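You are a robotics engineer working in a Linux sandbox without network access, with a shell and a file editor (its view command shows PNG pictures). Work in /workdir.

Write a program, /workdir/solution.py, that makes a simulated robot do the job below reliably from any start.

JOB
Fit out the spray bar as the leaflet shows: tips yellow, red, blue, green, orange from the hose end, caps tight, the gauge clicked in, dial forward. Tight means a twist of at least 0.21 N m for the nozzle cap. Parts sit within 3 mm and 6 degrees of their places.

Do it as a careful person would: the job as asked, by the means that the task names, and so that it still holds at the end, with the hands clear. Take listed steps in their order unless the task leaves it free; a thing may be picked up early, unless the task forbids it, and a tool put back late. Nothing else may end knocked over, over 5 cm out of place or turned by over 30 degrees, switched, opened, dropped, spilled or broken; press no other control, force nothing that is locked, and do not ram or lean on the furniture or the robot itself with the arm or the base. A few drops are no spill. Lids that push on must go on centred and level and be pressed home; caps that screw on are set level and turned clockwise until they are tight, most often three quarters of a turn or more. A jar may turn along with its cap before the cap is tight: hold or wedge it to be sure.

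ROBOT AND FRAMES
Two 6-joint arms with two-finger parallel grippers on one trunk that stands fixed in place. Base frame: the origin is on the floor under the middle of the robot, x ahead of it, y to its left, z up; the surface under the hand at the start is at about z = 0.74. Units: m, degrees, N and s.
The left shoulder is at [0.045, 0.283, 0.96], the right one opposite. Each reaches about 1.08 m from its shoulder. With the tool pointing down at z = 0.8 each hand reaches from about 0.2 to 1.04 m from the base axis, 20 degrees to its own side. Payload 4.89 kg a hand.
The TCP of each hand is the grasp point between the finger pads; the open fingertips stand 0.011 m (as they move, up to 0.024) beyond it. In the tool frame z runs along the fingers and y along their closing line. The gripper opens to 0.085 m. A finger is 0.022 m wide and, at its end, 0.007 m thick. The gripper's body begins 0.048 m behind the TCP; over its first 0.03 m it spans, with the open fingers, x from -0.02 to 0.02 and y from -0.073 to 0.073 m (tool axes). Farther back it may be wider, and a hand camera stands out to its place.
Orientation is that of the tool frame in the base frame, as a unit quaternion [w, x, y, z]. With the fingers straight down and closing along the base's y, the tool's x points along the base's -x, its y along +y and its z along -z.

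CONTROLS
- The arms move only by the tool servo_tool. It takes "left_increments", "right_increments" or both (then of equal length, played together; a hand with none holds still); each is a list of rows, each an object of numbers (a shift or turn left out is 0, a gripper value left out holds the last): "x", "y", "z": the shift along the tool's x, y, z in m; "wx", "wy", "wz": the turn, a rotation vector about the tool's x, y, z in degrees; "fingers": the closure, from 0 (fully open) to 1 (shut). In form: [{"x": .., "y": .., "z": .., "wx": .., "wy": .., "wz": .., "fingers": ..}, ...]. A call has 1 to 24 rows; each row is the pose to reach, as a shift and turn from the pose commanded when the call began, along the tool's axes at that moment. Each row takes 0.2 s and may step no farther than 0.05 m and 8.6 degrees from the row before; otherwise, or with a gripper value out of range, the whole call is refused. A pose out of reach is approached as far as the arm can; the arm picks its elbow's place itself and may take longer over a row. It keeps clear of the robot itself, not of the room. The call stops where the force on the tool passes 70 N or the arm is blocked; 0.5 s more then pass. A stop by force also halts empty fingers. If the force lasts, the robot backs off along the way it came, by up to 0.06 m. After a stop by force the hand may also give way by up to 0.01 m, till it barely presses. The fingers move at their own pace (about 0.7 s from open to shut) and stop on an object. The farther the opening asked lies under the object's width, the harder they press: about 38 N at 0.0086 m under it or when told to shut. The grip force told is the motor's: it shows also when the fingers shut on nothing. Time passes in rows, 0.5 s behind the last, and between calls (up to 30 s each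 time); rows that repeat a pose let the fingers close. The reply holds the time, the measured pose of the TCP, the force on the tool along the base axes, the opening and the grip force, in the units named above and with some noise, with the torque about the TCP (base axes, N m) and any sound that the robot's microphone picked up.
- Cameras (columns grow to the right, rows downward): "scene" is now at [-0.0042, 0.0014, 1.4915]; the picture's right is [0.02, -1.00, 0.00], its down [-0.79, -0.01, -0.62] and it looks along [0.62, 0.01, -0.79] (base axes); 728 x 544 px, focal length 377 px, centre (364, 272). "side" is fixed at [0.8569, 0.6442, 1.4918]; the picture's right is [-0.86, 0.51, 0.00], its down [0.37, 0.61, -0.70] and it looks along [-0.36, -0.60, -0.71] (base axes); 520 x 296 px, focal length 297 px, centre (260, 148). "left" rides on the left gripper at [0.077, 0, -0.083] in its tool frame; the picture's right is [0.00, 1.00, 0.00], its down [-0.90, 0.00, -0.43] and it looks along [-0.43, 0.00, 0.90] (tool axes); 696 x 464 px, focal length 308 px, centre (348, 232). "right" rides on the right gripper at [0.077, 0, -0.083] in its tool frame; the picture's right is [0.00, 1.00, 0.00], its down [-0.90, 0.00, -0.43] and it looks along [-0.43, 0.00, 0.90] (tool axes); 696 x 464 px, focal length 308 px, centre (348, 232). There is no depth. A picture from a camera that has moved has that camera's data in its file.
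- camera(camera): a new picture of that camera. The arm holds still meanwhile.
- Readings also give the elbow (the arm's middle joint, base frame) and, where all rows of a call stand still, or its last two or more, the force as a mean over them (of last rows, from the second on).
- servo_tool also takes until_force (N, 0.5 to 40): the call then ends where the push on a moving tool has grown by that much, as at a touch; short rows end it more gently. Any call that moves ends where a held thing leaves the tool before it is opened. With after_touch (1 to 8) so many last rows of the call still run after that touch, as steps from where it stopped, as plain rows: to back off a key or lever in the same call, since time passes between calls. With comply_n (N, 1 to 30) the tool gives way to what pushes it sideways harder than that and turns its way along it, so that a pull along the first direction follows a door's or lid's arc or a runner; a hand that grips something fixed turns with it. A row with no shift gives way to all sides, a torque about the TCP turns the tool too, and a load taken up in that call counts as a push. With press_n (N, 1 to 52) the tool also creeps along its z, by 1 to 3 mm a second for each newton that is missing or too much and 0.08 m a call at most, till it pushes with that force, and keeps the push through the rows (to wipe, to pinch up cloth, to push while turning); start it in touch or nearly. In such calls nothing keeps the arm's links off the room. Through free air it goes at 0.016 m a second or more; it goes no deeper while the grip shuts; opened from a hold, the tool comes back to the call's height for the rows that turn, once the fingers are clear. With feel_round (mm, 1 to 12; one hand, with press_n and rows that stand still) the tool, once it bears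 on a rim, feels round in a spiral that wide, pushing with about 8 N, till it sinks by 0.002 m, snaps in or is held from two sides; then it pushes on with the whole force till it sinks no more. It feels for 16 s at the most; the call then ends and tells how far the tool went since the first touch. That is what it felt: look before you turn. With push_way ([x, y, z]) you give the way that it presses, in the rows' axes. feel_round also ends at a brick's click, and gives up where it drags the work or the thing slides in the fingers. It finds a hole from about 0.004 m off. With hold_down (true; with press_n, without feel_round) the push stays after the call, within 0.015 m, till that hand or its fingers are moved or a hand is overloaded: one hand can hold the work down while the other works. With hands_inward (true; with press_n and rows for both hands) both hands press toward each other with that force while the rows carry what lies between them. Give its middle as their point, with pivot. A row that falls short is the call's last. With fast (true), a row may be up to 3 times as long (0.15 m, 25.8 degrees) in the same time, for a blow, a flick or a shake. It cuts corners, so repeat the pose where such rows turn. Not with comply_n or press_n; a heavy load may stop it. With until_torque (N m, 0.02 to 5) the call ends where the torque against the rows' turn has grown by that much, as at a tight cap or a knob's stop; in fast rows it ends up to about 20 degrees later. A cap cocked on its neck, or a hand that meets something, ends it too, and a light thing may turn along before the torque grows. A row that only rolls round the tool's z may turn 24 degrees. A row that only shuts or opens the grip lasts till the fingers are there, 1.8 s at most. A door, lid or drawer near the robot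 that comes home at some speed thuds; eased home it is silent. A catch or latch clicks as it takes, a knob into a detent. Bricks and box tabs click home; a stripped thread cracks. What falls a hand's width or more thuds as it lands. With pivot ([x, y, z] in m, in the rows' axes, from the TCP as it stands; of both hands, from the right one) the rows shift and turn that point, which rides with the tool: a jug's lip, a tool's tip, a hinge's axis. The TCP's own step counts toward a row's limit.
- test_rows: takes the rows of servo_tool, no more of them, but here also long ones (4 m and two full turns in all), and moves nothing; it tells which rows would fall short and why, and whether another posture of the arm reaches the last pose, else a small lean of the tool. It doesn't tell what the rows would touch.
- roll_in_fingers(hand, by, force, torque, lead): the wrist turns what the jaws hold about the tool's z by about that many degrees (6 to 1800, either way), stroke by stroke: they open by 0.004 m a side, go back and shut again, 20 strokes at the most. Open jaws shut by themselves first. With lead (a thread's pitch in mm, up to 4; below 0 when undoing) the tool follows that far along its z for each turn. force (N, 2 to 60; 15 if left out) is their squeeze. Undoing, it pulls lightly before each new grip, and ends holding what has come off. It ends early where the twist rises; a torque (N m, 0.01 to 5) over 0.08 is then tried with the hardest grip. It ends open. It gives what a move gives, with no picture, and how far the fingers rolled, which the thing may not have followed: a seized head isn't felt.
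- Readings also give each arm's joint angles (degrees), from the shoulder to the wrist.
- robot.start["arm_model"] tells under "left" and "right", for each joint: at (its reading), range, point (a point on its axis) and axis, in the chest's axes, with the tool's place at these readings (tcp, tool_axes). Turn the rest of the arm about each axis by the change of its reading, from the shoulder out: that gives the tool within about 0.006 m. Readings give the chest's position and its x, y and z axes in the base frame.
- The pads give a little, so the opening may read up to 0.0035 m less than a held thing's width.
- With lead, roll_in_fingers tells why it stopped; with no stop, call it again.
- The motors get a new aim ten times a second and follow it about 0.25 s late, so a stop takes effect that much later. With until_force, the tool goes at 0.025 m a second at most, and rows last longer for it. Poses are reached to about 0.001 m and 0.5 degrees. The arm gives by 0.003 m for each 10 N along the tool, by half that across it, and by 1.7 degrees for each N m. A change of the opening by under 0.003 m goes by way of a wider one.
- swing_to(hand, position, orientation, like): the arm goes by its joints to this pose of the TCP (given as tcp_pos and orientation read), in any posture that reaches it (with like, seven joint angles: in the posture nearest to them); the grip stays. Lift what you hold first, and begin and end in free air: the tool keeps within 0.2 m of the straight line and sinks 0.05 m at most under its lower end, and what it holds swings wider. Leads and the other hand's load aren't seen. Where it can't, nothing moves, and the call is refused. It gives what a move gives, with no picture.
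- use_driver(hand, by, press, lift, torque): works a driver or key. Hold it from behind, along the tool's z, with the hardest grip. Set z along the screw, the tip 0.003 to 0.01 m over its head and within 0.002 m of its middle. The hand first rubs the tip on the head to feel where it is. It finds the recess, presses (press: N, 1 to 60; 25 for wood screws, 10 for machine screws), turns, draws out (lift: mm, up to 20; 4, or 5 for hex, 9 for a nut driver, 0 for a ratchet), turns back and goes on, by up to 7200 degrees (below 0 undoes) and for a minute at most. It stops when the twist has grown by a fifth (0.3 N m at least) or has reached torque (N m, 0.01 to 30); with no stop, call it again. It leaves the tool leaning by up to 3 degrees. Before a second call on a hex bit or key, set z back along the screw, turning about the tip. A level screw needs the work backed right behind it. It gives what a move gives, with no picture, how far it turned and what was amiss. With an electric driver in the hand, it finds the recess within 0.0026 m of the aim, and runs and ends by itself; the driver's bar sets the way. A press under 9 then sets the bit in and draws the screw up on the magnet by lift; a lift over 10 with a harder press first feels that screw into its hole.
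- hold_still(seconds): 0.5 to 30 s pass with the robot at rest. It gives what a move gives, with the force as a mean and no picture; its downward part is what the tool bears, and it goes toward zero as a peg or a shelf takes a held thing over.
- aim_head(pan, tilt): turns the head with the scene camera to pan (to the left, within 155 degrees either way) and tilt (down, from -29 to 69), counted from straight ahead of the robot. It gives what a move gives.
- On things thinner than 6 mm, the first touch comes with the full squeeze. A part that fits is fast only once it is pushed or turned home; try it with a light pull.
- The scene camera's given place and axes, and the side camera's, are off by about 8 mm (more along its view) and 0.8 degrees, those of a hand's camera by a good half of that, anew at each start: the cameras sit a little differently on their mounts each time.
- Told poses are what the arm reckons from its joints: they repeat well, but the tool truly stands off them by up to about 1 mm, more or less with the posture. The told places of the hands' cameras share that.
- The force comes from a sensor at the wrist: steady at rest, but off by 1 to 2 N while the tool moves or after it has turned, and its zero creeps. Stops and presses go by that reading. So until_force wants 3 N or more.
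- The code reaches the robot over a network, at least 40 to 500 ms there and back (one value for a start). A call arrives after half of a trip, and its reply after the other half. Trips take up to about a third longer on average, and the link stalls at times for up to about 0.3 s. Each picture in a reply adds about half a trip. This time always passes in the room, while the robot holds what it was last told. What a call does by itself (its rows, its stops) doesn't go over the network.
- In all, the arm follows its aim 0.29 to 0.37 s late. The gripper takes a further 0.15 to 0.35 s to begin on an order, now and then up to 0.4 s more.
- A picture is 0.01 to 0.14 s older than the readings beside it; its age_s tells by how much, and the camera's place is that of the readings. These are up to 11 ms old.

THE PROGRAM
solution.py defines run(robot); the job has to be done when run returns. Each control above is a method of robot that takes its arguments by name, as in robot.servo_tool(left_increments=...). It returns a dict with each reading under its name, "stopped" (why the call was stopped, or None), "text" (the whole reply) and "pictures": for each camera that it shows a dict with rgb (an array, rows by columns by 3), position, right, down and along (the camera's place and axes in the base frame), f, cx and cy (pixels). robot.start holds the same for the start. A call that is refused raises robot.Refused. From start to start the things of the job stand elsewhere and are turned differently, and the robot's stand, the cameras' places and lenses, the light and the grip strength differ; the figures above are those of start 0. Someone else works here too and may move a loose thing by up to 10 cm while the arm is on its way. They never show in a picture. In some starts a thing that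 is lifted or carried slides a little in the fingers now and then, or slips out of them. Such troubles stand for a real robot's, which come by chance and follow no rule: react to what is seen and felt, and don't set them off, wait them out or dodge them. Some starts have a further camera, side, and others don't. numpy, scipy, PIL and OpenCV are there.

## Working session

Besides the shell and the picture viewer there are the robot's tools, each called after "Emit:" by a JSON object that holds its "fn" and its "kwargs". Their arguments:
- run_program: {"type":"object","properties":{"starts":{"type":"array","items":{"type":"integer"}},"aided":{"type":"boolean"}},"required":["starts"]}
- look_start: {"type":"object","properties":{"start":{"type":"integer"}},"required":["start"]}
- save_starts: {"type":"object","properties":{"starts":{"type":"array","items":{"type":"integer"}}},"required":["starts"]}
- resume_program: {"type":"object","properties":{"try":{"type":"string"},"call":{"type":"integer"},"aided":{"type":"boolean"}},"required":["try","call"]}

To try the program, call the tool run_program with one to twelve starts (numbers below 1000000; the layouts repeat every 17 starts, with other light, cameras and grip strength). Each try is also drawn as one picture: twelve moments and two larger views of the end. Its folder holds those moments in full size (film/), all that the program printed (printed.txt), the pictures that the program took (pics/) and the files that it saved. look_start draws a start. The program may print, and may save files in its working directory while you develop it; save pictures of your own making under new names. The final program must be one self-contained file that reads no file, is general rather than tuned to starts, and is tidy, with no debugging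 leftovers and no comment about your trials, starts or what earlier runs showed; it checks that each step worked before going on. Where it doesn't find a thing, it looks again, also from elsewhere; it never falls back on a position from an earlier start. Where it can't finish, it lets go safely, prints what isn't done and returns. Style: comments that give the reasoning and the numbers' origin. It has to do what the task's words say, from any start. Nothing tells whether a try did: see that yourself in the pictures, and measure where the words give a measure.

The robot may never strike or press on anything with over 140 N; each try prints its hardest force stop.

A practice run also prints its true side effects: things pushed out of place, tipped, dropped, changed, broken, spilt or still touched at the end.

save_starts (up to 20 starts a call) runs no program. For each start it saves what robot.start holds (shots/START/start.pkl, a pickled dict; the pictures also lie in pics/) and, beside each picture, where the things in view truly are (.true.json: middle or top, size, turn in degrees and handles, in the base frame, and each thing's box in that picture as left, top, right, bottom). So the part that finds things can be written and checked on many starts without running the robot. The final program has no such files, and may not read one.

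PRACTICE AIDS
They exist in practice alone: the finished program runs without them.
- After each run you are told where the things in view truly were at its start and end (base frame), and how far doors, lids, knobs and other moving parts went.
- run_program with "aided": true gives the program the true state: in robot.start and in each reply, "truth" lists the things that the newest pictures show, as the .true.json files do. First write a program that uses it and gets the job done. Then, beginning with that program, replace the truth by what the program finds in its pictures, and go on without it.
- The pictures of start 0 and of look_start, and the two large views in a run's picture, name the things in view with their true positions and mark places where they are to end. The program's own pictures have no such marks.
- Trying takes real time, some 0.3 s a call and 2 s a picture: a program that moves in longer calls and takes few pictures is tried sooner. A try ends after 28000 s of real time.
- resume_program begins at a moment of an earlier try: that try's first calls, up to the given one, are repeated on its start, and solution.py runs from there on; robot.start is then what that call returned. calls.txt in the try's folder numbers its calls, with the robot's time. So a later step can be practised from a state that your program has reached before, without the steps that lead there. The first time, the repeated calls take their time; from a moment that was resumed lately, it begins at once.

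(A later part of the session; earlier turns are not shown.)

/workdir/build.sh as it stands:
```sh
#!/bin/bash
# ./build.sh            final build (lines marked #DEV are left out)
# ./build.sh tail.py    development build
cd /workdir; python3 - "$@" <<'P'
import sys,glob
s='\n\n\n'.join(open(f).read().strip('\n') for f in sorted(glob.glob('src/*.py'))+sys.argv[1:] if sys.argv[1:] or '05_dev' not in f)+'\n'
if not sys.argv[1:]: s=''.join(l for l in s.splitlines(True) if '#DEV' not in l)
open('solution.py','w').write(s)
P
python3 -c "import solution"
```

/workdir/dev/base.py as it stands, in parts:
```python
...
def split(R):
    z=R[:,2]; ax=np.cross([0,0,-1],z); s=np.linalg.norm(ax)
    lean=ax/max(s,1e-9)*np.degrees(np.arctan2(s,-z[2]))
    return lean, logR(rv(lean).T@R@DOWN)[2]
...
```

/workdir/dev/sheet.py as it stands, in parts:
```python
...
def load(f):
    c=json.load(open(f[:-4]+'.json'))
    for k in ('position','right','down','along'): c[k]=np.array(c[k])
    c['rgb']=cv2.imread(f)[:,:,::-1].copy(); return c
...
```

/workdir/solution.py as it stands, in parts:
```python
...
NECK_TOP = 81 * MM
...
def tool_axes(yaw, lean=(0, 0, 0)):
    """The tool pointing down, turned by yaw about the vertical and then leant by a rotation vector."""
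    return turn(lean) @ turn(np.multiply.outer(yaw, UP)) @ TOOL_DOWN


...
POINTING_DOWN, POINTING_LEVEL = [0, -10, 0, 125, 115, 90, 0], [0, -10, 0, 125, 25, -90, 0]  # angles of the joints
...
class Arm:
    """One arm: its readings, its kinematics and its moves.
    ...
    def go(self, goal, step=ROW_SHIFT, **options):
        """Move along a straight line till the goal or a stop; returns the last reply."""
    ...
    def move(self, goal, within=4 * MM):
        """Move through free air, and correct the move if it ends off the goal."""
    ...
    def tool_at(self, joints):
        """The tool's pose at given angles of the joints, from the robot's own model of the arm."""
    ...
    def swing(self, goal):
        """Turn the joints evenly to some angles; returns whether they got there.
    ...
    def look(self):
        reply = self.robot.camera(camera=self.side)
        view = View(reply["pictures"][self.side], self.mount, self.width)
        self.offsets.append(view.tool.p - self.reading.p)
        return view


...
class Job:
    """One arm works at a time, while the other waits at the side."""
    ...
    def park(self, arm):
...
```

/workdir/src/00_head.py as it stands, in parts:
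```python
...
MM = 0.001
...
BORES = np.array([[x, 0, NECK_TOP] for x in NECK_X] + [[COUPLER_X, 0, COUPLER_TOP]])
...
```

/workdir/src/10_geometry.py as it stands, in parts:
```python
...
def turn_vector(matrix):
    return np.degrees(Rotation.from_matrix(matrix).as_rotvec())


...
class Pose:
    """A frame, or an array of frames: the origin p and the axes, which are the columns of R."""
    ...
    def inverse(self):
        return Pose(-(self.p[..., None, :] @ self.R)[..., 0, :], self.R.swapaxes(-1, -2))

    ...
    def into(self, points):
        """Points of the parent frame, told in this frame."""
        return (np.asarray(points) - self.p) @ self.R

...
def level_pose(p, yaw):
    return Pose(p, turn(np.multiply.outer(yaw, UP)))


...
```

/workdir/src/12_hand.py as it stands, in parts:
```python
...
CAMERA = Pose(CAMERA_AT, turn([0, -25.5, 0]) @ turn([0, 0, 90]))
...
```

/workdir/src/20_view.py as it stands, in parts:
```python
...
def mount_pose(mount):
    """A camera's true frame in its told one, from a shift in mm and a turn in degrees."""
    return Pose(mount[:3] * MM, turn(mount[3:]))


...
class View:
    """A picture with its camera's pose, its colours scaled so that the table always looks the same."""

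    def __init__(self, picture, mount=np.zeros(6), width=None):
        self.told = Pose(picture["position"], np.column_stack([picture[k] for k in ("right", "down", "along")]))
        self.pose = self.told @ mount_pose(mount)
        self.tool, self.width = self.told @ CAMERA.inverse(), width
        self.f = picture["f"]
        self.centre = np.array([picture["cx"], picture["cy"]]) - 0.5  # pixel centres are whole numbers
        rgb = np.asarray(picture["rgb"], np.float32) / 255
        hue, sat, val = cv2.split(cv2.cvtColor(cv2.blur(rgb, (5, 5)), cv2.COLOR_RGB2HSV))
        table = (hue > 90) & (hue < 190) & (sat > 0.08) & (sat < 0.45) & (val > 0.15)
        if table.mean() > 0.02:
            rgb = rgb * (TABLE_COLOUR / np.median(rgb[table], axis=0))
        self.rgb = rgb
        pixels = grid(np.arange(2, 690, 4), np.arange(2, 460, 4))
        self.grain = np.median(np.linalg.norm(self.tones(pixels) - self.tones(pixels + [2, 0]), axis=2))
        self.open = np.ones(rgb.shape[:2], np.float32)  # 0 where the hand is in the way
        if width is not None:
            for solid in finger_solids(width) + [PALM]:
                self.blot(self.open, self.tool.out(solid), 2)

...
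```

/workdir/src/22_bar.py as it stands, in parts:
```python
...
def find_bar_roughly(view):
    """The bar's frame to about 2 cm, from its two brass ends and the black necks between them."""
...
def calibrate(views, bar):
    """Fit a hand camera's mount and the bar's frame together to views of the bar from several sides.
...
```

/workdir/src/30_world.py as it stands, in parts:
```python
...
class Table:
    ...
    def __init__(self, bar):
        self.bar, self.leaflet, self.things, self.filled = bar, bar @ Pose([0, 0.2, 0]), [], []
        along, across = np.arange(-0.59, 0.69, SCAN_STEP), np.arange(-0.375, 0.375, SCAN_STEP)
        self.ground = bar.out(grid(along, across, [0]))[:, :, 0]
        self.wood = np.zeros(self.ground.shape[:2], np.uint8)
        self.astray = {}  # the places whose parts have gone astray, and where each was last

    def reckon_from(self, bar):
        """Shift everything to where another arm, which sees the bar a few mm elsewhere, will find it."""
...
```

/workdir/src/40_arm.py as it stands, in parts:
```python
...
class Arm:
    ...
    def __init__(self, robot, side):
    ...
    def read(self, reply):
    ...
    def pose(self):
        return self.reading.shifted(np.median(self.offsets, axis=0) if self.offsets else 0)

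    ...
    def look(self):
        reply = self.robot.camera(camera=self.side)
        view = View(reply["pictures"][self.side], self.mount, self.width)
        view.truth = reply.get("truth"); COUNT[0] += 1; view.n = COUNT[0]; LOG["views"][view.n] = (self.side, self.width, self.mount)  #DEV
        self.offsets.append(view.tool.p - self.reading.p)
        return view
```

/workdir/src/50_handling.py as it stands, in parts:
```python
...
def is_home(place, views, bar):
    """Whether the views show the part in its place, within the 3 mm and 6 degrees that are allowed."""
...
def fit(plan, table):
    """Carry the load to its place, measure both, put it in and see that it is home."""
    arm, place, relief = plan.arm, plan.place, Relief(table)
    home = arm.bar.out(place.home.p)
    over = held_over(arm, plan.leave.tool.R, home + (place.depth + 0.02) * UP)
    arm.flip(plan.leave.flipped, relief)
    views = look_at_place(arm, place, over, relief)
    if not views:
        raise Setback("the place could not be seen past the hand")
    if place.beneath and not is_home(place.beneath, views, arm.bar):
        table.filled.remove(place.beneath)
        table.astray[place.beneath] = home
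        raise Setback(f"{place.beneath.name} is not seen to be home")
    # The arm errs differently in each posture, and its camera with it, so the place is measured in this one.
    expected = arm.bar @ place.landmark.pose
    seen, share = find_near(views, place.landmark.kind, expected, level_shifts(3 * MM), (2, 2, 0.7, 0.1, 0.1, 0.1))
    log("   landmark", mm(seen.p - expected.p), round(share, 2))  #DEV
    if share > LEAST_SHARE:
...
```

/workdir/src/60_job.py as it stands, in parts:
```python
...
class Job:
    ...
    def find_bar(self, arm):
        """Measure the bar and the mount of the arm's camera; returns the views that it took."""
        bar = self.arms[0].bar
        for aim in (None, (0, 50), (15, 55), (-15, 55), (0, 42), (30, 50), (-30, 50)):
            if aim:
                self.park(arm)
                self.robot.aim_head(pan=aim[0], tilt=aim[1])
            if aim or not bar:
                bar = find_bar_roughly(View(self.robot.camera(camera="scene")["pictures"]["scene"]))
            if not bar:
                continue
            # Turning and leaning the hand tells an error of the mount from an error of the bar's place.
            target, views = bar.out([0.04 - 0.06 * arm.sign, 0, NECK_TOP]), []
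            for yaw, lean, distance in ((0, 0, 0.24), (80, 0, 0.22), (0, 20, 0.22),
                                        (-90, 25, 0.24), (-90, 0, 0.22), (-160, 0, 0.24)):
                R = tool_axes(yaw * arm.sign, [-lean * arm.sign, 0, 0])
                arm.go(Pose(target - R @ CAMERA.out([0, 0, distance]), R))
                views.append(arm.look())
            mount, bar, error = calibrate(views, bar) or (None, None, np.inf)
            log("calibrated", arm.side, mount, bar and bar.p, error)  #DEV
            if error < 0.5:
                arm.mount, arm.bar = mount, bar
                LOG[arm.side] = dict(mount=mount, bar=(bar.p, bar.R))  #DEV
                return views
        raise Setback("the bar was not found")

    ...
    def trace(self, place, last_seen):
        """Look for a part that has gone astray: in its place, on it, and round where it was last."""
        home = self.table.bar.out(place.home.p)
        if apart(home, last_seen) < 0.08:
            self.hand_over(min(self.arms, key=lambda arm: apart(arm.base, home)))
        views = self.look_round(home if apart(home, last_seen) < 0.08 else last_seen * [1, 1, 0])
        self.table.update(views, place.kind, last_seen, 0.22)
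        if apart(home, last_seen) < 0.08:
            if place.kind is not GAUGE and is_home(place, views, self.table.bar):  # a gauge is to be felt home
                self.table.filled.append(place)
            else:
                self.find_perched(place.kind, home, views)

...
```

View /workdir/dev/sheet.png

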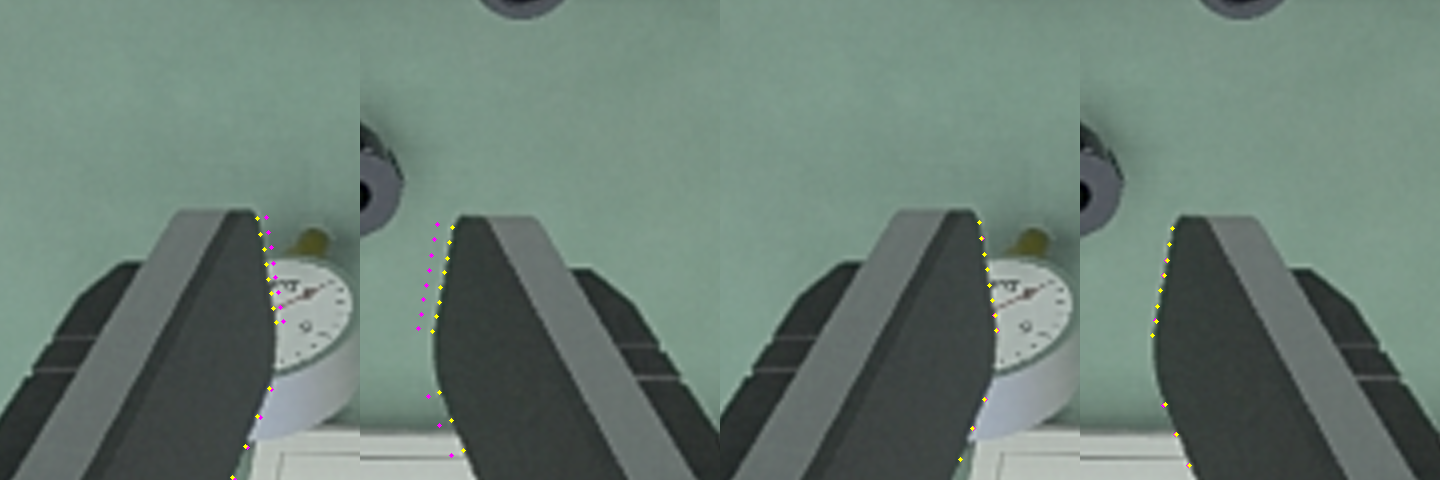

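```bash
cd /workdir && cat > dev/calall.py <<'E'
import sys
from multiprocessing import Pool
exec(open('/workdir/dev/off.py').read())
cv2.setNumThreads(1)
num=lambda f:int(f.split('/')[-1].split('_')[0])
ls=least_squares; H=[]
def least_squares(*a,**k):
    r=ls(*a,**k); H.append((r.x,k['args'],np.median(np.abs(a[0](r.x,k['args'][0],None))))); return r
def one(d):
    out=[]
    sc=sorted(glob.glob(d+'/pics/*scene.png'),key=num)[-1]
    bar=find_bar_roughly(View(load(sc)))
    for side in ('left','right'):
        fs=sorted([f for f in glob.glob(d+f'/pics/*{side}.png') if '/000_' not in f],key=num)
        vs=[View(load(f),np.zeros(6),0.0852) for f in fs[:6]]; H.clear()
        m,bar,e=calibrate(vs,bar)
        S,pads=H[-1][1]
        out.append((d[9:],side,vs[0].f,H[3][0],H[3][2],H[5][0],e,[(v.told.p,v.told.R,i,px) for v,i,px in S],pads))
    return out
with Pool(2) as p: R=sum(p.map(one,sorted(glob.glob('runs/03[3459]_*')+glob.glob('runs/04[01]_*'))),[])
pickle.dump(R,open('dev/calall.pkl','wb'))
R.sort(key=lambda r:r[5][8])
for r in R[:7]+R[-5:]: print(r[0],r[1],round(r[2]),'bores mz %.1f z %.1f e %.2f | pads mz %.1f z %.1f e %.2f'%(r[3][2],r[3][8],r[4],r[5][2],r[5][8],r[6]))
A=np.array([[r[2],r[3][2],r[3][8],r[4],r[5][8],r[6]] for r in R]); print(np.round(np.percentile(A,[0,5,50,95,100],axis=0),2))
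E
timeout 570 python3 dev/calall.py
```

```text
start6014 right 308 bores mz -14.7 z 740.0 e 0.12 | pads mz -11.7 z 737.6 e 0.24
start6006 right 308 bores mz -13.6 z 741.3 e 0.12 | pads mz -11.3 z 738.8 e 0.14
start6003 left 308 bores mz -2.4 z 739.3 e 0.09 | pads mz -1.8 z 738.8 e 0.11
start5000 left 308 bores mz -2.0 z 739.8 e 0.19 | pads mz -2.0 z 738.9 e 0.28
start6004 left 308 bores mz 1.0 z 739.6 e 0.12 | pads mz 1.5 z 739.0 e 0.11
start5008 left 308 bores mz -0.8 z 739.5 e 0.16 | pads mz -0.5 z 739.1 e 0.17
start5003 right 308 bores mz -12.6 z 741.0 e 0.09 | pads mz -11.0 z 739.1 e 0.12
start6001 right 308 bores mz 6.9 z 740.5 e 0.09 | pads mz 6.8 z 740.7 e 0.10
start6013 right 308 bores mz -1.6 z 739.8 e 0.13 | pads mz -2.5 z 740.7 e 0.13
start6004 right 308 bores mz -0.1 z 740.8 e 0.09 | pads mz -0.1 z 740.8 e 0.09
start5014 right 308 bores mz -5.2 z 741.0 e 0.13 | pads mz -4.8 z 740.8 e 0.13
start5001 right 308 bores mz 12.5 z 740.8 e 0.10 | pads mz 12.5 z 740.9 e 0.11
[[308.2  -14.74 739.07   0.07 737.6    0.06]
 [308.2  -10.54 739.15   0.07 738.97   0.08]
 [308.2   -0.26 740.06   0.1  739.97   0.11]
 [308.2    7.89 740.96   0.15 740.71   0.16]
 [308.2   12.46 741.32   0.19 740.91   0.28]]
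```

```bash
cd /workdir && cat > dev/calfit.py <<'E'
exec(open('/workdir/dev/off.py').read())
R=pickle.load(open('dev/calall.pkl','rb')); R.sort(key=lambda r:r[3][2])
C=np.array([347.5,231.5])
def proj(pose,P,f): q=pose.into(P); return C+f*q[...,:2]/q[...,2:]
def fit(r,free,zw=0.1):
    S,(P,px,N)=r[7],r[8]
    def parts(x):
        m,b=mount_pose(x[:6]),level_pose(x[6:9]*MM,x[9]).out(BORES); b[:,2]+=BORES[:,0]*np.radians(x[10])-.3*MM
        f=r[2]*(1+x[11]/100*(free=='f')); Q=P.copy(); Q[:,1]+=np.sign(Q[:,1])*x[11]*MM/2*(free=='w')
        return np.concatenate([proj(Pose(p,Rr)@m,b[i],f)-q for p,Rr,i,q in S]), ((proj(CAMERA@m,Q,f)-px)*N).sum(1)
    def err(x):
        a,b=parts(x); return np.r_[a,.7*b,x[:3]*.03,x[3:6]*.3,(x[8]-740)*zw,x[10]*2,x[11]*.01]
    x=least_squares(err,np.r_[r[3],0],loss='soft_l1',f_scale=.5).x; a,b=parts(x)
    return x,np.median(np.abs(a)),np.median(np.abs(b))
for r in R[:9]+R[30:33]+R[-3:]:
    print(r[0],r[1][0],len(r[7]),'mz %.1f/%.1f z %.1f/%.1f'%(r[3][2],r[5][2],r[3][8],r[5][8]),*['| %s %+.2f z %.1f e %.2f %.2f'%(k,x[11],x[8],a,b) for k in 'fw' for x,a,b in [fit(r,k)]])
E
python3 dev/calfit.py
```

```text
start6014 r 19 mz -14.7/-11.7 z 740.0/737.6 | f -2.99 z 740.1 e 0.19 0.13 | w +2.14 z 740.0 e 0.15 0.08
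start6006 r 19 mz -13.6/-11.3 z 741.3/738.8 | f -2.31 z 740.9 e 0.14 0.12 | w +1.59 z 740.8 e 0.14 0.09
start5003 r 17 mz -12.6/-11.0 z 741.0/739.1 | f -2.07 z 740.9 e 0.12 0.08 | w +1.10 z 740.5 e 0.11 0.06
start5012 l 23 mz -11.3/-11.2 z 739.7/739.8 | f -0.61 z 740.2 e 0.15 0.11 | w +0.29 z 740.0 e 0.17 0.11
start5016 r 19 mz -9.6/-8.5 z 741.1/739.9 | f -1.26 z 741.0 e 0.11 0.05 | w +0.73 z 740.8 e 0.11 0.05
start5004 r 18 mz -9.3/-9.3 z 740.4/740.3 | f -0.26 z 740.5 e 0.11 0.07 | w +0.28 z 740.6 e 0.11 0.05
start5015 r 20 mz -8.7/-8.3 z 740.9/740.4 | f -0.71 z 741.1 e 0.16 0.09 | w +0.49 z 741.0 e 0.17 0.11
start5015 r 19 mz -8.7/-8.2 z 740.8/740.2 | f -0.29 z 740.5 e 0.16 0.08 | w +0.25 z 740.5 e 0.13 0.09
start6005 l 18 mz -8.5/-8.5 z 739.8/739.7 | f -0.22 z 739.9 e 0.10 0.08 | w +0.12 z 739.9 e 0.10 0.07
start6015 l 22 mz -1.1/-0.9 z 740.2/740.0 | f -0.06 z 740.1 e 0.13 0.08 | w +0.25 z 740.3 e 0.12 0.07
start5008 l 23 mz -0.8/-0.5 z 739.5/739.1 | f -0.52 z 739.6 e 0.22 0.05 | w +0.33 z 739.5 e 0.19 0.04
start6013 l 21 mz -0.7/-1.0 z 739.1/739.6 | f +0.28 z 739.4 e 0.18 0.06 | w +0.04 z 739.6 e 0.21 0.06
start5006 r 18 mz 9.5/9.5 z 740.1/740.0 | f -0.15 z 740.2 e 0.14 0.04 | w +0.04 z 740.1 e 0.14 0.04
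start5003 l 21 mz 9.8/9.9 z 739.9/739.8 | f -0.10 z 739.9 e 0.16 0.10 | w +0.05 z 739.9 e 0.16 0.10
start5001 r 18 mz 12.5/12.5 z 740.8/740.9 | f -0.20 z 741.1 e 0.13 0.09 | w +0.20 z 741.1 e 0.14 0.08
```

Emit:
{"fn": "save_starts", "kwargs": {"starts": [6014,6006,5003,5012,5016,5001,5000]}}

```text
shots/6014: start.pkl, pics/000_scene.true.json, pics/000_right.true.json, pics/000_left.true.json, pics/000_side.true.json
shots/6006: start.pkl, pics/000_scene.true.json, pics/000_right.true.json, pics/000_left.true.json, pics/000_side.true.json
shots/5003: start.pkl, pics/000_scene.true.json, pics/000_right.true.json, pics/000_left.true.json, pics/000_side.true.json
shots/5012: start.pkl, pics/000_scene.true.json, pics/000_right.true.json, pics/000_left.true.json, pics/000_side.true.json
shots/5016: start.pkl, pics/000_scene.true.json, pics/000_right.true.json, pics/000_left.true.json, pics/000_side.true.json
shots/5001: start.pkl, pics/000_scene.true.json, pics/000_right.true.json, pics/000_left.true.json, pics/000_side.true.json
shots/5000: start.pkl, pics/000_scene.true.json, pics/000_right.true.json, pics/000_left.true.json, pics/000_side.true.json
```

```bash
cd /workdir && cat > dev/told.py <<'E'
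exec(open('/workdir/dev/off.py').read())
for f in sorted(glob.glob('shots/*/start.pkl')):
    s=pickle.load(open(f,'rb'))
    for side in ('left','right'):
        w,x,y,z=s[side+'_orientation']; T=Pose(s[side+'_tcp_pos'],Rotation.from_quat([x,y,z,w]).as_matrix()); p=s['pictures'][side]
        told=Pose(p['position'],np.column_stack([p[k] for k in ('right','down','along')])); d=(T@CAMERA).inverse()@told
        if np.linalg.norm(d.p)>0.0008 or '6014' in f: print(f.split('/')[1],side,mm(d.p),np.round(turn_vector(d.R),2),s[side+'_width'],p['age_s'])
print(len(glob.glob('shots/*/start.pkl')))
E
python3 dev/told.py; grep -n "offsets\|\.told\|view\.tool\|\.reading" src/*.py | cut -c1-170
```

```text
0 left [ 0.6 -0.1  0.7] [ 0.02 -0.03  0.02] 0.0852 0.04
1 left [0.8 0.  0.5] [-0.02 -0.04  0.05] 0.0853 0.095
15 left [0.3 0.6 1.1] [-0.09 -0.02 -0.02] 0.0853 0.037
2 left [ 0.8 -0.2  0.4] [-0.06 -0.11  0.07] 0.0851 0.03
3 left [ 0.4 -0.6  0.5] [ 0.05  0.   -0.02] 0.0851 0.03
5 left [0.2 0.5 0.9] [-0.   -0.08  0.11] 0.0852 0.022
5000 left [-0.6  0.3  0.7] [0.13 0.04 0.07] 0.0851 0.113
5001 left [0.2 0.5 0.9] [ 0.03  0.01 -0.09] 0.0853 0.048
5003 left [0.2 0.7 1. ] [ 0.06 -0.07  0.02] 0.0853 0.082
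5003 right [-0.1  0.4  1.9] [ 0.08 -0.02  0.02] 0.0853 0.1
5012 left [-0.8 -0.1  0.9] [-0.02 -0.06 -0.11] 0.0851 0.025
5016 left [0.7 0.3 0.8] [-0.02 -0.06 -0.05] 0.0852 0.043
6 left [-0.5  0.2  4. ] [-0.04 -0.07 -0.07] 0.0852 0.043
6006 left [0.5 0.1 0.7] [-0.06  0.03 -0.1 ] 0.085 0.044
6006 right [0.2 0.1 2.5] [-0.09  0.03 -0.09] 0.085 0.039
6014 left [0.3 0.6 0.8] [ 0.06 -0.02  0.08] 0.0852 0.03
6014 right [-0.3  0.5  4. ] [ 0.11 -0.02  0.06] 0.0852 0.041
7 left [-0.7 -0.8  0.5] [-0.   -0.   -0.05] 0.0851 0.038
8 left [-0.8 -0.8  0.7] [0.11 0.05 0.09] 0.0851 0.102
9 left [0.5 0.4 0.8] [-0.03 -0.01 -0.08] 0.0852 0.046
24
src/20_view.py:35:        self.told = Pose(picture["position"], np.column_stack([picture[k] for k in ("right", "down", "along")]))
src/20_view.py:36:        self.pose = self.told @ mount_pose(mount)
src/20_view.py:37:        self.tool, self.width = self.told @ CAMERA.inverse(), width
src/22_bar.py:66:    pixels = view.project(view.tool.out(points))
src/22_bar.py:69:    normals *= np.sign(((view.project(view.tool.out(points + outward)) - pixels) * normals).sum(1, keepdims=True))
src/22_bar.py:85:        out = [view.project(bores[i], view.told @ mount) - pixel for view, i, pixel in sightings]
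src/22_bar.py:88:            seen = views[0].project(views[0].tool.out(points), views[0].told @ mount)
src/22_bar.py:105:            view.pose = view.told @ mount_pose(x[:6])
src/40_arm.py:7:# The arm's links as its model gives them: upper arm, forearm, the wrist's two offsets, wrist to TCP.
src/40_arm.py:26:        self.offsets = []  # of the tool as the pictures tell it from the tool as the readings tell it
src/40_arm.py:33:        self.reading = Pose(reply[self.side + "_tcp_pos"], Rotation.from_quat([x, y, z, w]).as_matrix())
src/40_arm.py:46:        return self.reading.shifted(np.median(self.offsets, axis=0) if self.offsets else 0)
src/40_arm.py:209:        self.offsets.append(view.tool.p - self.reading.p)
src/50_handling.py:71:            view.blot(view.open, view.tool.out(solid), 3)
src/50_handling.py:104:    shifts = np.outer(np.arange(-8, 8.1, 0.5) * MM, view.tool.R[:, 0])
src/50_handling.py:105:    pose, share = find_near([view], kind, view.tool @ before, shifts, (2, 0.4, 0.2, 1, 1, 1), view.tool.R)
src/50_handling.py:106:    held = view.tool.inverse() @ pose
src/50_handling.py:125:# A part goes in from 1.2 mm off. These offsets (mm) are tried in turn, along the pads and across them.
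```

```bash
cd /workdir
cp solution.py dev/final_v2.txt; cat > dev/t_j.py <<'E'
def run(robot):
    job = Job(robot)
    for arm in job.arms: job.park(arm)
    bar = level_pose([0.615, 0.155, 0.74], -90.)
    for arm in job.arms:
        target, A, B, Rs = bar.out([0.04 - 0.06 * arm.sign, 0, NECK_TOP]), [], [], []
        for yaw, lean, distance in ((0, 0, 0.24), (80, 0, 0.22), (0, 20, 0.22), (-90, 25, 0.24), (-90, 0, 0.22), (-160, 0, 0.24)):
            R = tool_axes(yaw * arm.sign, [-lean * arm.sign, 0, 0])
            arm.go(Pose(target - R @ CAMERA.out([0, 0, distance]), R))
            v = arm.look(); A.append(arm.offsets[-1]); Rs.append(v.tool.R)
            arm.read(robot.hold_still(seconds=0.5)); B.append(v.tool.p - arm.reading.p)
        D = np.concatenate([np.c_[R, np.eye(3)] for R in Rs])
        for O in (A, B):
            x = np.linalg.lstsq(D, np.ravel(O))[0]; print(arm.side, mm(x), "rms", np.round(1000 * np.std(D @ x - np.ravel(O)), 2))
        arm.move(arm.tool_at(POINTING_DOWN)); arm.swing(POINTING_LEVEL); arm.read(robot.hold_still(seconds=0.5)); v = arm.look()
        print(" level", mm(arm.offsets[-1]), mm(v.tool.R @ x[:3] + x[3:])); arm.swing(POINTING_DOWN)
        job.park(arm)
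    r = robot.camera(camera="left"); print(list(r), list(r["pictures"]["left"]))
E
./build.sh dev/t_j.py
```

```text
(no output)
```

Emit:
{"fn": "resume_program", "kwargs": {"try": "041_start6014", "call": 1}}

```text
start 6014: the program ran to its end; ended at 99 s after 59 calls; force stops 0; side effects: none; picture: runs/043_start6014/film.png
truly, at the start (base frame, m): nozzle strainer middle [0.422, 0.283, 0.754], turned -175.0 degrees; yellow nozzle tip middle [0.437, -0.069, 0.751], turned -177.0 degrees; nozzle strainer middle [0.479, 0.404, 0.754], turned -90.0 degrees; red nozzle tip middle [0.573, 0.12, 0.751], turned -72.0 degrees; nozzle strainer middle [0.581, 0.529, 0.754], turned 98.0 degrees; blue nozzle tip middle [0.681, 0.047, 0.748], turned 103.0 degrees; nozzle strainer middle [0.462, 0.106, 0.754], turned 36.0 degrees; green nozzle tip middle [0.426, 0.318, 0.751], turned 10.0 degrees; nozzle strainer middle [0.753, 0.04, 0.754], turned -54.0 degrees; orange nozzle tip middle [0.511, -0.24, 0.751], turned -164.0 degrees; nozzle cap middle [0.545, 0.399, 0.749], turned 152.0 degrees; nozzle cap middle [0.715, 0.145, 0.749], turned -135.0 degrees; nozzle cap middle [0.656, 0.366, 0.749], turned 40.0 degrees; nozzle cap middle [0.619, -0.129, 0.749], turned -129.0 degrees; nozzle cap middle [0.453, -0.197, 0.749], turned -17.0 degrees; pressure gauge middle [0.744, -0.055, 0.776], turned -93.0 degrees
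truly, at the end (base frame, m): nozzle strainer middle [0.422, 0.283, 0.754], turned -175.0 degrees; yellow nozzle tip middle [0.437, -0.069, 0.751], turned -177.0 degrees; nozzle strainer middle [0.479, 0.404, 0.754], turned -90.0 degrees; red nozzle tip middle [0.573, 0.12, 0.751], turned -72.0 degrees; nozzle strainer middle [0.581, 0.529, 0.754], turned 98.0 degrees; blue nozzle tip middle [0.681, 0.047, 0.748], turned 103.0 degrees; nozzle strainer middle [0.462, 0.106, 0.754], turned 36.0 degrees; green nozzle tip middle [0.426, 0.318, 0.751], turned 10.0 degrees; nozzle strainer middle [0.753, 0.04, 0.754], turned -54.0 degrees; orange nozzle tip middle [0.511, -0.24, 0.751], turned -164.0 degrees; nozzle cap middle [0.545, 0.399, 0.749], turned 152.0 degrees; nozzle cap middle [0.715, 0.145, 0.749], turned -135.0 degrees; nozzle cap middle [0.656, 0.366, 0.749], turned 40.0 degrees; nozzle cap middle [0.619, -0.129, 0.749], turned -129.0 degrees; nozzle cap middle [0.453, -0.197, 0.749], turned -17.0 degrees; pressure gauge middle [0.744, -0.055, 0.776], turned -93.0 degrees
left [-0.  -0.2  0.8  0.4  0.5  0.2] rms 0.11
left [ 0.  -0.2  0.3  0.5  0.3 -0.3] rms 0.15
 level [ 0.4  0.3 -0.9] [ 0.9  0.5 -0.3]
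right [-1.6 -0.1  3.8  0.4 -0.1  0.4] rms 0.11
right [-1.6 -0.   3.1  0.4  0.1 -0.3] rms 0.2
 level [ 3.8 -0.2 -1.8] [ 3.5  0.1 -1.9]
['stopped', 'text', 'taken', 'pictures'] ['position', 'right', 'down', 'along', 'f', 'cx', 'cy', 'age_s', 'rgb']
```

```bash
cd /workdir && python3 - <<'E'
def sub(p, old, new):
    s=open(p).read(); assert s.count(old)==1, (p, old, s.count(old)); open(p,'w').write(s.replace(old,new))
sub('src/20_view.py','def __init__(self, picture, mount=np.zeros(6), width=None):','def __init__(self, picture, mount=np.zeros(6), width=None, camera=CAMERA):')
sub('src/20_view.py','self.told @ CAMERA.inverse(), width','self.told @ camera.inverse(), width')
sub('src/40_arm.py','''        self.offsets = []  # of''','''        self.camera = CAMERA  # its told pose, in the tool frame
        self.offsets = []  # of''')
sub('src/40_arm.py','''        self.camera = CAMERA  # its told pose, in the tool frame''','''        self.camera = CAMERA  # the camera's told pose in the tool frame''')
sub('src/40_arm.py','self.mount, self.width)\n','self.mount, self.width, self.camera)\n')
sub('src/40_arm.py','''        self.offsets.append(view.tool.p - self.reading.p)
        return view
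''','''        self.offsets.append(view.tool.p - self.reading.p)
        return view

    def place_camera(self, views):
        """Measure the camera's told place on the hand, which may be some mm off the data sheet's along its view.

        It is that share of the latest views' offsets which turns with the tool.
        """
        design = np.concatenate([np.c_[view.told.R[:, 2], np.eye(3)] for view in views])
        along, *offset = np.linalg.lstsq(design, np.ravel(self.offsets[-len(views):]), rcond=None)[0]
        self.camera, self.offsets = self.camera @ Pose([0, 0, along]), [offset]
        log("camera", self.side, mm(along), mm(offset))  #DEV
        for view in views:
            view.tool = view.told @ self.camera.inverse()
''')
sub('src/60_job.py','''            mount, bar, error = calibrate(''','''            arm.place_camera(views)
            mount, bar, error = calibrate(''')
sub('src/30_world.py','''        self.astray = {}  # the places whose parts have gone astray, and where each was last
''','''        self.astray = {}  # the places whose parts have gone astray, and where each was last
        self.vouched = None  # the place that a close look has just shown to be filled
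''')
sub('src/60_job.py','''                self.table.filled.append(place)
''','''                self.table.filled.append(place)
                self.table.vouched = place
''')
sub('src/50_handling.py','''    if place.beneath and not is_home(place.beneath, views, arm.bar):''','''    vouched, table.vouched = table.vouched, None  # a close look from four sides outweighs these two views
    if place.beneath not in (None, vouched) and not is_home(place.beneath, views, arm.bar):''')
E
./build.sh dev/none.py
```

```text
(no output)
```

Emit:
{"fn": "run_program", "kwargs": {"starts": [6014,6]}}

```text
start 6014: the program ran to its end; ended at 1499 s after 703 calls; force stops 0; side effects: none; picture: runs/044_start6014/film.png
truly, at the start (base frame, m): nozzle strainer middle [0.422, 0.283, 0.754], turned -175.0 degrees; yellow nozzle tip middle [0.437, -0.069, 0.751], turned -177.0 degrees; nozzle strainer middle [0.479, 0.404, 0.754], turned -90.0 degrees; red nozzle tip middle [0.573, 0.12, 0.751], turned -72.0 degrees; nozzle strainer middle [0.581, 0.529, 0.754], turned 98.0 degrees; blue nozzle tip middle [0.681, 0.047, 0.748], turned 103.0 degrees; nozzle strainer middle [0.462, 0.106, 0.754], turned 36.0 degrees; green nozzle tip middle [0.426, 0.318, 0.751], turned 10.0 degrees; nozzle strainer middle [0.753, 0.04, 0.754], turned -54.0 degrees; orange nozzle tip middle [0.511, -0.24, 0.751], turned -164.0 degrees; nozzle cap middle [0.545, 0.399, 0.749], turned 152.0 degrees; nozzle cap middle [0.715, 0.145, 0.749], turned -135.0 degrees; nozzle cap middle [0.656, 0.366, 0.749], turned 40.0 degrees; nozzle cap middle [0.619, -0.129, 0.749], turned -129.0 degrees; nozzle cap middle [0.453, -0.197, 0.749], turned -17.0 degrees; pressure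 gauge middle [0.744, -0.055, 0.776], turned -93.0 degrees
truly, at the end (base frame, m): nozzle strainer middle [0.615, 0.155, 0.81], turned 126.0 degrees; yellow nozzle tip middle [0.614, 0.285, 0.831], turned -134.0 degrees; nozzle strainer middle [0.616, 0.22, 0.81], turned -103.0 degrees; red nozzle tip middle [0.615, 0.22, 0.831], turned -77.0 degrees; nozzle strainer middle [0.615, 0.285, 0.81], turned 72.0 degrees; blue nozzle tip middle [0.615, 0.155, 0.831], turned 23.0 degrees; nozzle strainer middle [0.615, 0.09, 0.81], turned 44.0 degrees; green nozzle tip middle [0.615, 0.09, 0.831], turned -15.0 degrees; nozzle strainer middle [0.615, 0.025, 0.81], turned -65.0 degrees; orange nozzle tip middle [0.615, 0.025, 0.831], turned -140.0 degrees; nozzle cap middle [0.615, 0.285, 0.822], turned 129.0 degrees; nozzle cap middle [0.615, 0.155, 0.822], turned -137.0 degrees; nozzle cap middle [0.615, 0.22, 0.822], turned 6.0 degrees; nozzle cap middle [0.615, 0.09, 0.822], turned -172.0 degrees; nozzle cap middle [0.615, 0.025, 0.822], turned -16.0 degrees; pressure gauge middle [0.615, -0.05, 0.828], turned -90.0 degrees
The spray bar is fitted out.

start 6: the program ran to its end; ended at 1526 s after 724 calls; force stops 0; side effects: none; picture: runs/044_start6/film.png
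truly, at the start (base frame, m): nozzle strainer middle [0.474, 0.287, 0.754], turned -86.0 degrees; yellow nozzle tip middle [0.633, -0.102, 0.768], turned 131.0 degrees; nozzle strainer middle [0.699, 0.11, 0.754], turned -111.0 degrees; red nozzle tip middle [0.663, 0.162, 0.751], turned 178.0 degrees; nozzle strainer middle [0.539, 0.386, 0.754], turned -101.0 degrees; blue nozzle tip middle [0.67, 0.224, 0.748], turned -45.0 degrees; nozzle strainer middle [0.44, 0.103, 0.754], turned -90.0 degrees; green nozzle tip middle [0.419, 0.018, 0.751], turned 23.0 degrees; nozzle strainer middle [0.561, 0.133, 0.754], turned -108.0 degrees; orange nozzle tip middle [0.505, -0.147, 0.751], turned 24.0 degrees; nozzle cap middle [0.555, 0.56, 0.749], turned -147.0 degrees; nozzle cap middle [0.715, 0.531, 0.749], turned -129.0 degrees; nozzle cap middle [0.806, 0.406, 0.749], turned -134.0 degrees; nozzle cap middle [0.733, -0.147, 0.749], turned 17.0 degrees; nozzle cap middle [0.634, -0.114, 0.749], turned -102.0 degrees; pressure gauge middle [0.717, 0.016, 0.776], turned 146.0 degrees
truly, at the end (base frame, m): nozzle strainer middle [0.616, 0.22, 0.81], turned -96.0 degrees; yellow nozzle tip middle [0.614, 0.285, 0.831], turned -170.0 degrees; nozzle strainer middle [0.615, 0.09, 0.81], turned -127.0 degrees; red nozzle tip middle [0.616, 0.22, 0.831], turned 174.0 degrees; blue nozzle tip middle [0.615, 0.155, 0.831], turned -179.0 degrees; nozzle strainer middle [0.614, 0.025, 0.81], turned -97.0 degrees; green nozzle tip middle [0.615, 0.09, 0.831], turned 30.0 degrees; nozzle strainer middle [0.615, 0.155, 0.81], turned -118.0 degrees; orange nozzle tip middle [0.615, 0.025, 0.831], turned -42.0 degrees; nozzle cap middle [0.615, 0.285, 0.822], turned 124.0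 degrees; nozzle cap middle [0.615, 0.22, 0.822], turned 156.0 degrees; nozzle cap middle [0.615, 0.155, 0.822], turned -173.0 degrees; nozzle cap middle [0.615, 0.025, 0.822], turned 16.0 degrees; nozzle cap middle [0.615, 0.09, 0.822], turned -35.0 degrees; pressure gauge middle [0.615, -0.05, 0.828], turned -90.0 degrees
The spray bar is fitted out.
```

```bash
cd /workdir; for d in runs/044_*; do echo $d; grep " camera \|calibrated" $d/log.txt | cut -c1-150; grep -A7 "flip.*-[89][0-9]\.[0-9], " $d/log.txt | cut -c1-130 | head -10; done; ./build.sh; awk 'length>120' solution.py | wc -l; grep -c DEV solution.py
```

```text
runs/044_start6
18s v6 camera left 3.6 [ 0.2 -0.5 -0.3]
18s v6 calibrated left [  1.1264   5.5186 -14.1626   0.0861  -0.5042  -0.3621] [0.6159 0.1549 0.74  ] 0.07942895067819222
53s v20 camera right 0.1 [ 0.1 -0.4 -0. ]
53s v20 calibrated right [-3.5295  2.0811 -2.0575  0.4078  0.104   0.0673] [0.615  0.1546 0.7407] 0.1139683078684186
550s v108    flip [0.0, -10.1, 0.0, 125.0, 24.9, -90.0, -0.2]
559s v110    home? the strainer in neck 3 0.72 [-0.   0.2 -0.8] 0
559s v110    landmark [-0.2  0.1 -0.5] 0.54
560s v111    held [-0.1 -0.  -0. ] [ 0.  -0.1  0. ] 0.7 11.6
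564s v111      . stopped in row 10 (right hand): the force on the tool change None [0.5947 0.1586 0.8404] [ 0.4 -0.5  1.5] 0.0116
564s v111    insert (0, 0) [0.3 0.2 0.2] [ 0.4 -0.5  1.5]
573s v113    home? the blue tip on neck 3 0.8 [-0.2  1.  -0.8] 0
587s v113    flip [0.1, -10.1, 0.0, 124.9, 114.7, 90.1, 0.2]
runs/044_start6014
20s v6 camera left 0.3 [ 0.4  0.4 -0.3]
20s v6 calibrated left [ 2.5601  3.5069  0.3951 -0.0428 -0.2157 -0.021 ] [0.6154 0.1555 0.74  ] 0.0991479623794902
58s v20 camera right 3.8 [ 0.3 -0.1  0.1]
58s v20 calibrated right [ -0.7725  -2.8079 -15.0246   0.2633   0.0766  -0.3992] [0.6151 0.1551 0.7407] 0.12226153133165951
514s v103    flip [0.2, -10.1, 0.0, 124.9, 24.8, -90.5, -0.3]
522s v105    home? the strainer in neck 3 0.75 [ 0.3  0.2 -0.7] 0
522s v105    landmark [-0.1 -0.2 -0.5] 0.56
524s v106    held [ 0.3 -0.  -0. ] [ 0.  -0.1  0. ] 0.74 11.6
531s v106      . stopped in row 3 (right hand): the force on the tool changed None [0.5955 0.1583 0.8409] [0.  0.  1.2] 0.0116
531s v106    insert (0, 0) [0.3 0.  0.2] [0.  0.  1.2]
540s v108    home? the blue tip on neck 3 0.89 [ 0.9 -0.2 -0.7] 0
554s v108    flip [-0.2, -10.3, 0.0, 125.0, 114.6, 89.8, -0.1]
0
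0
```

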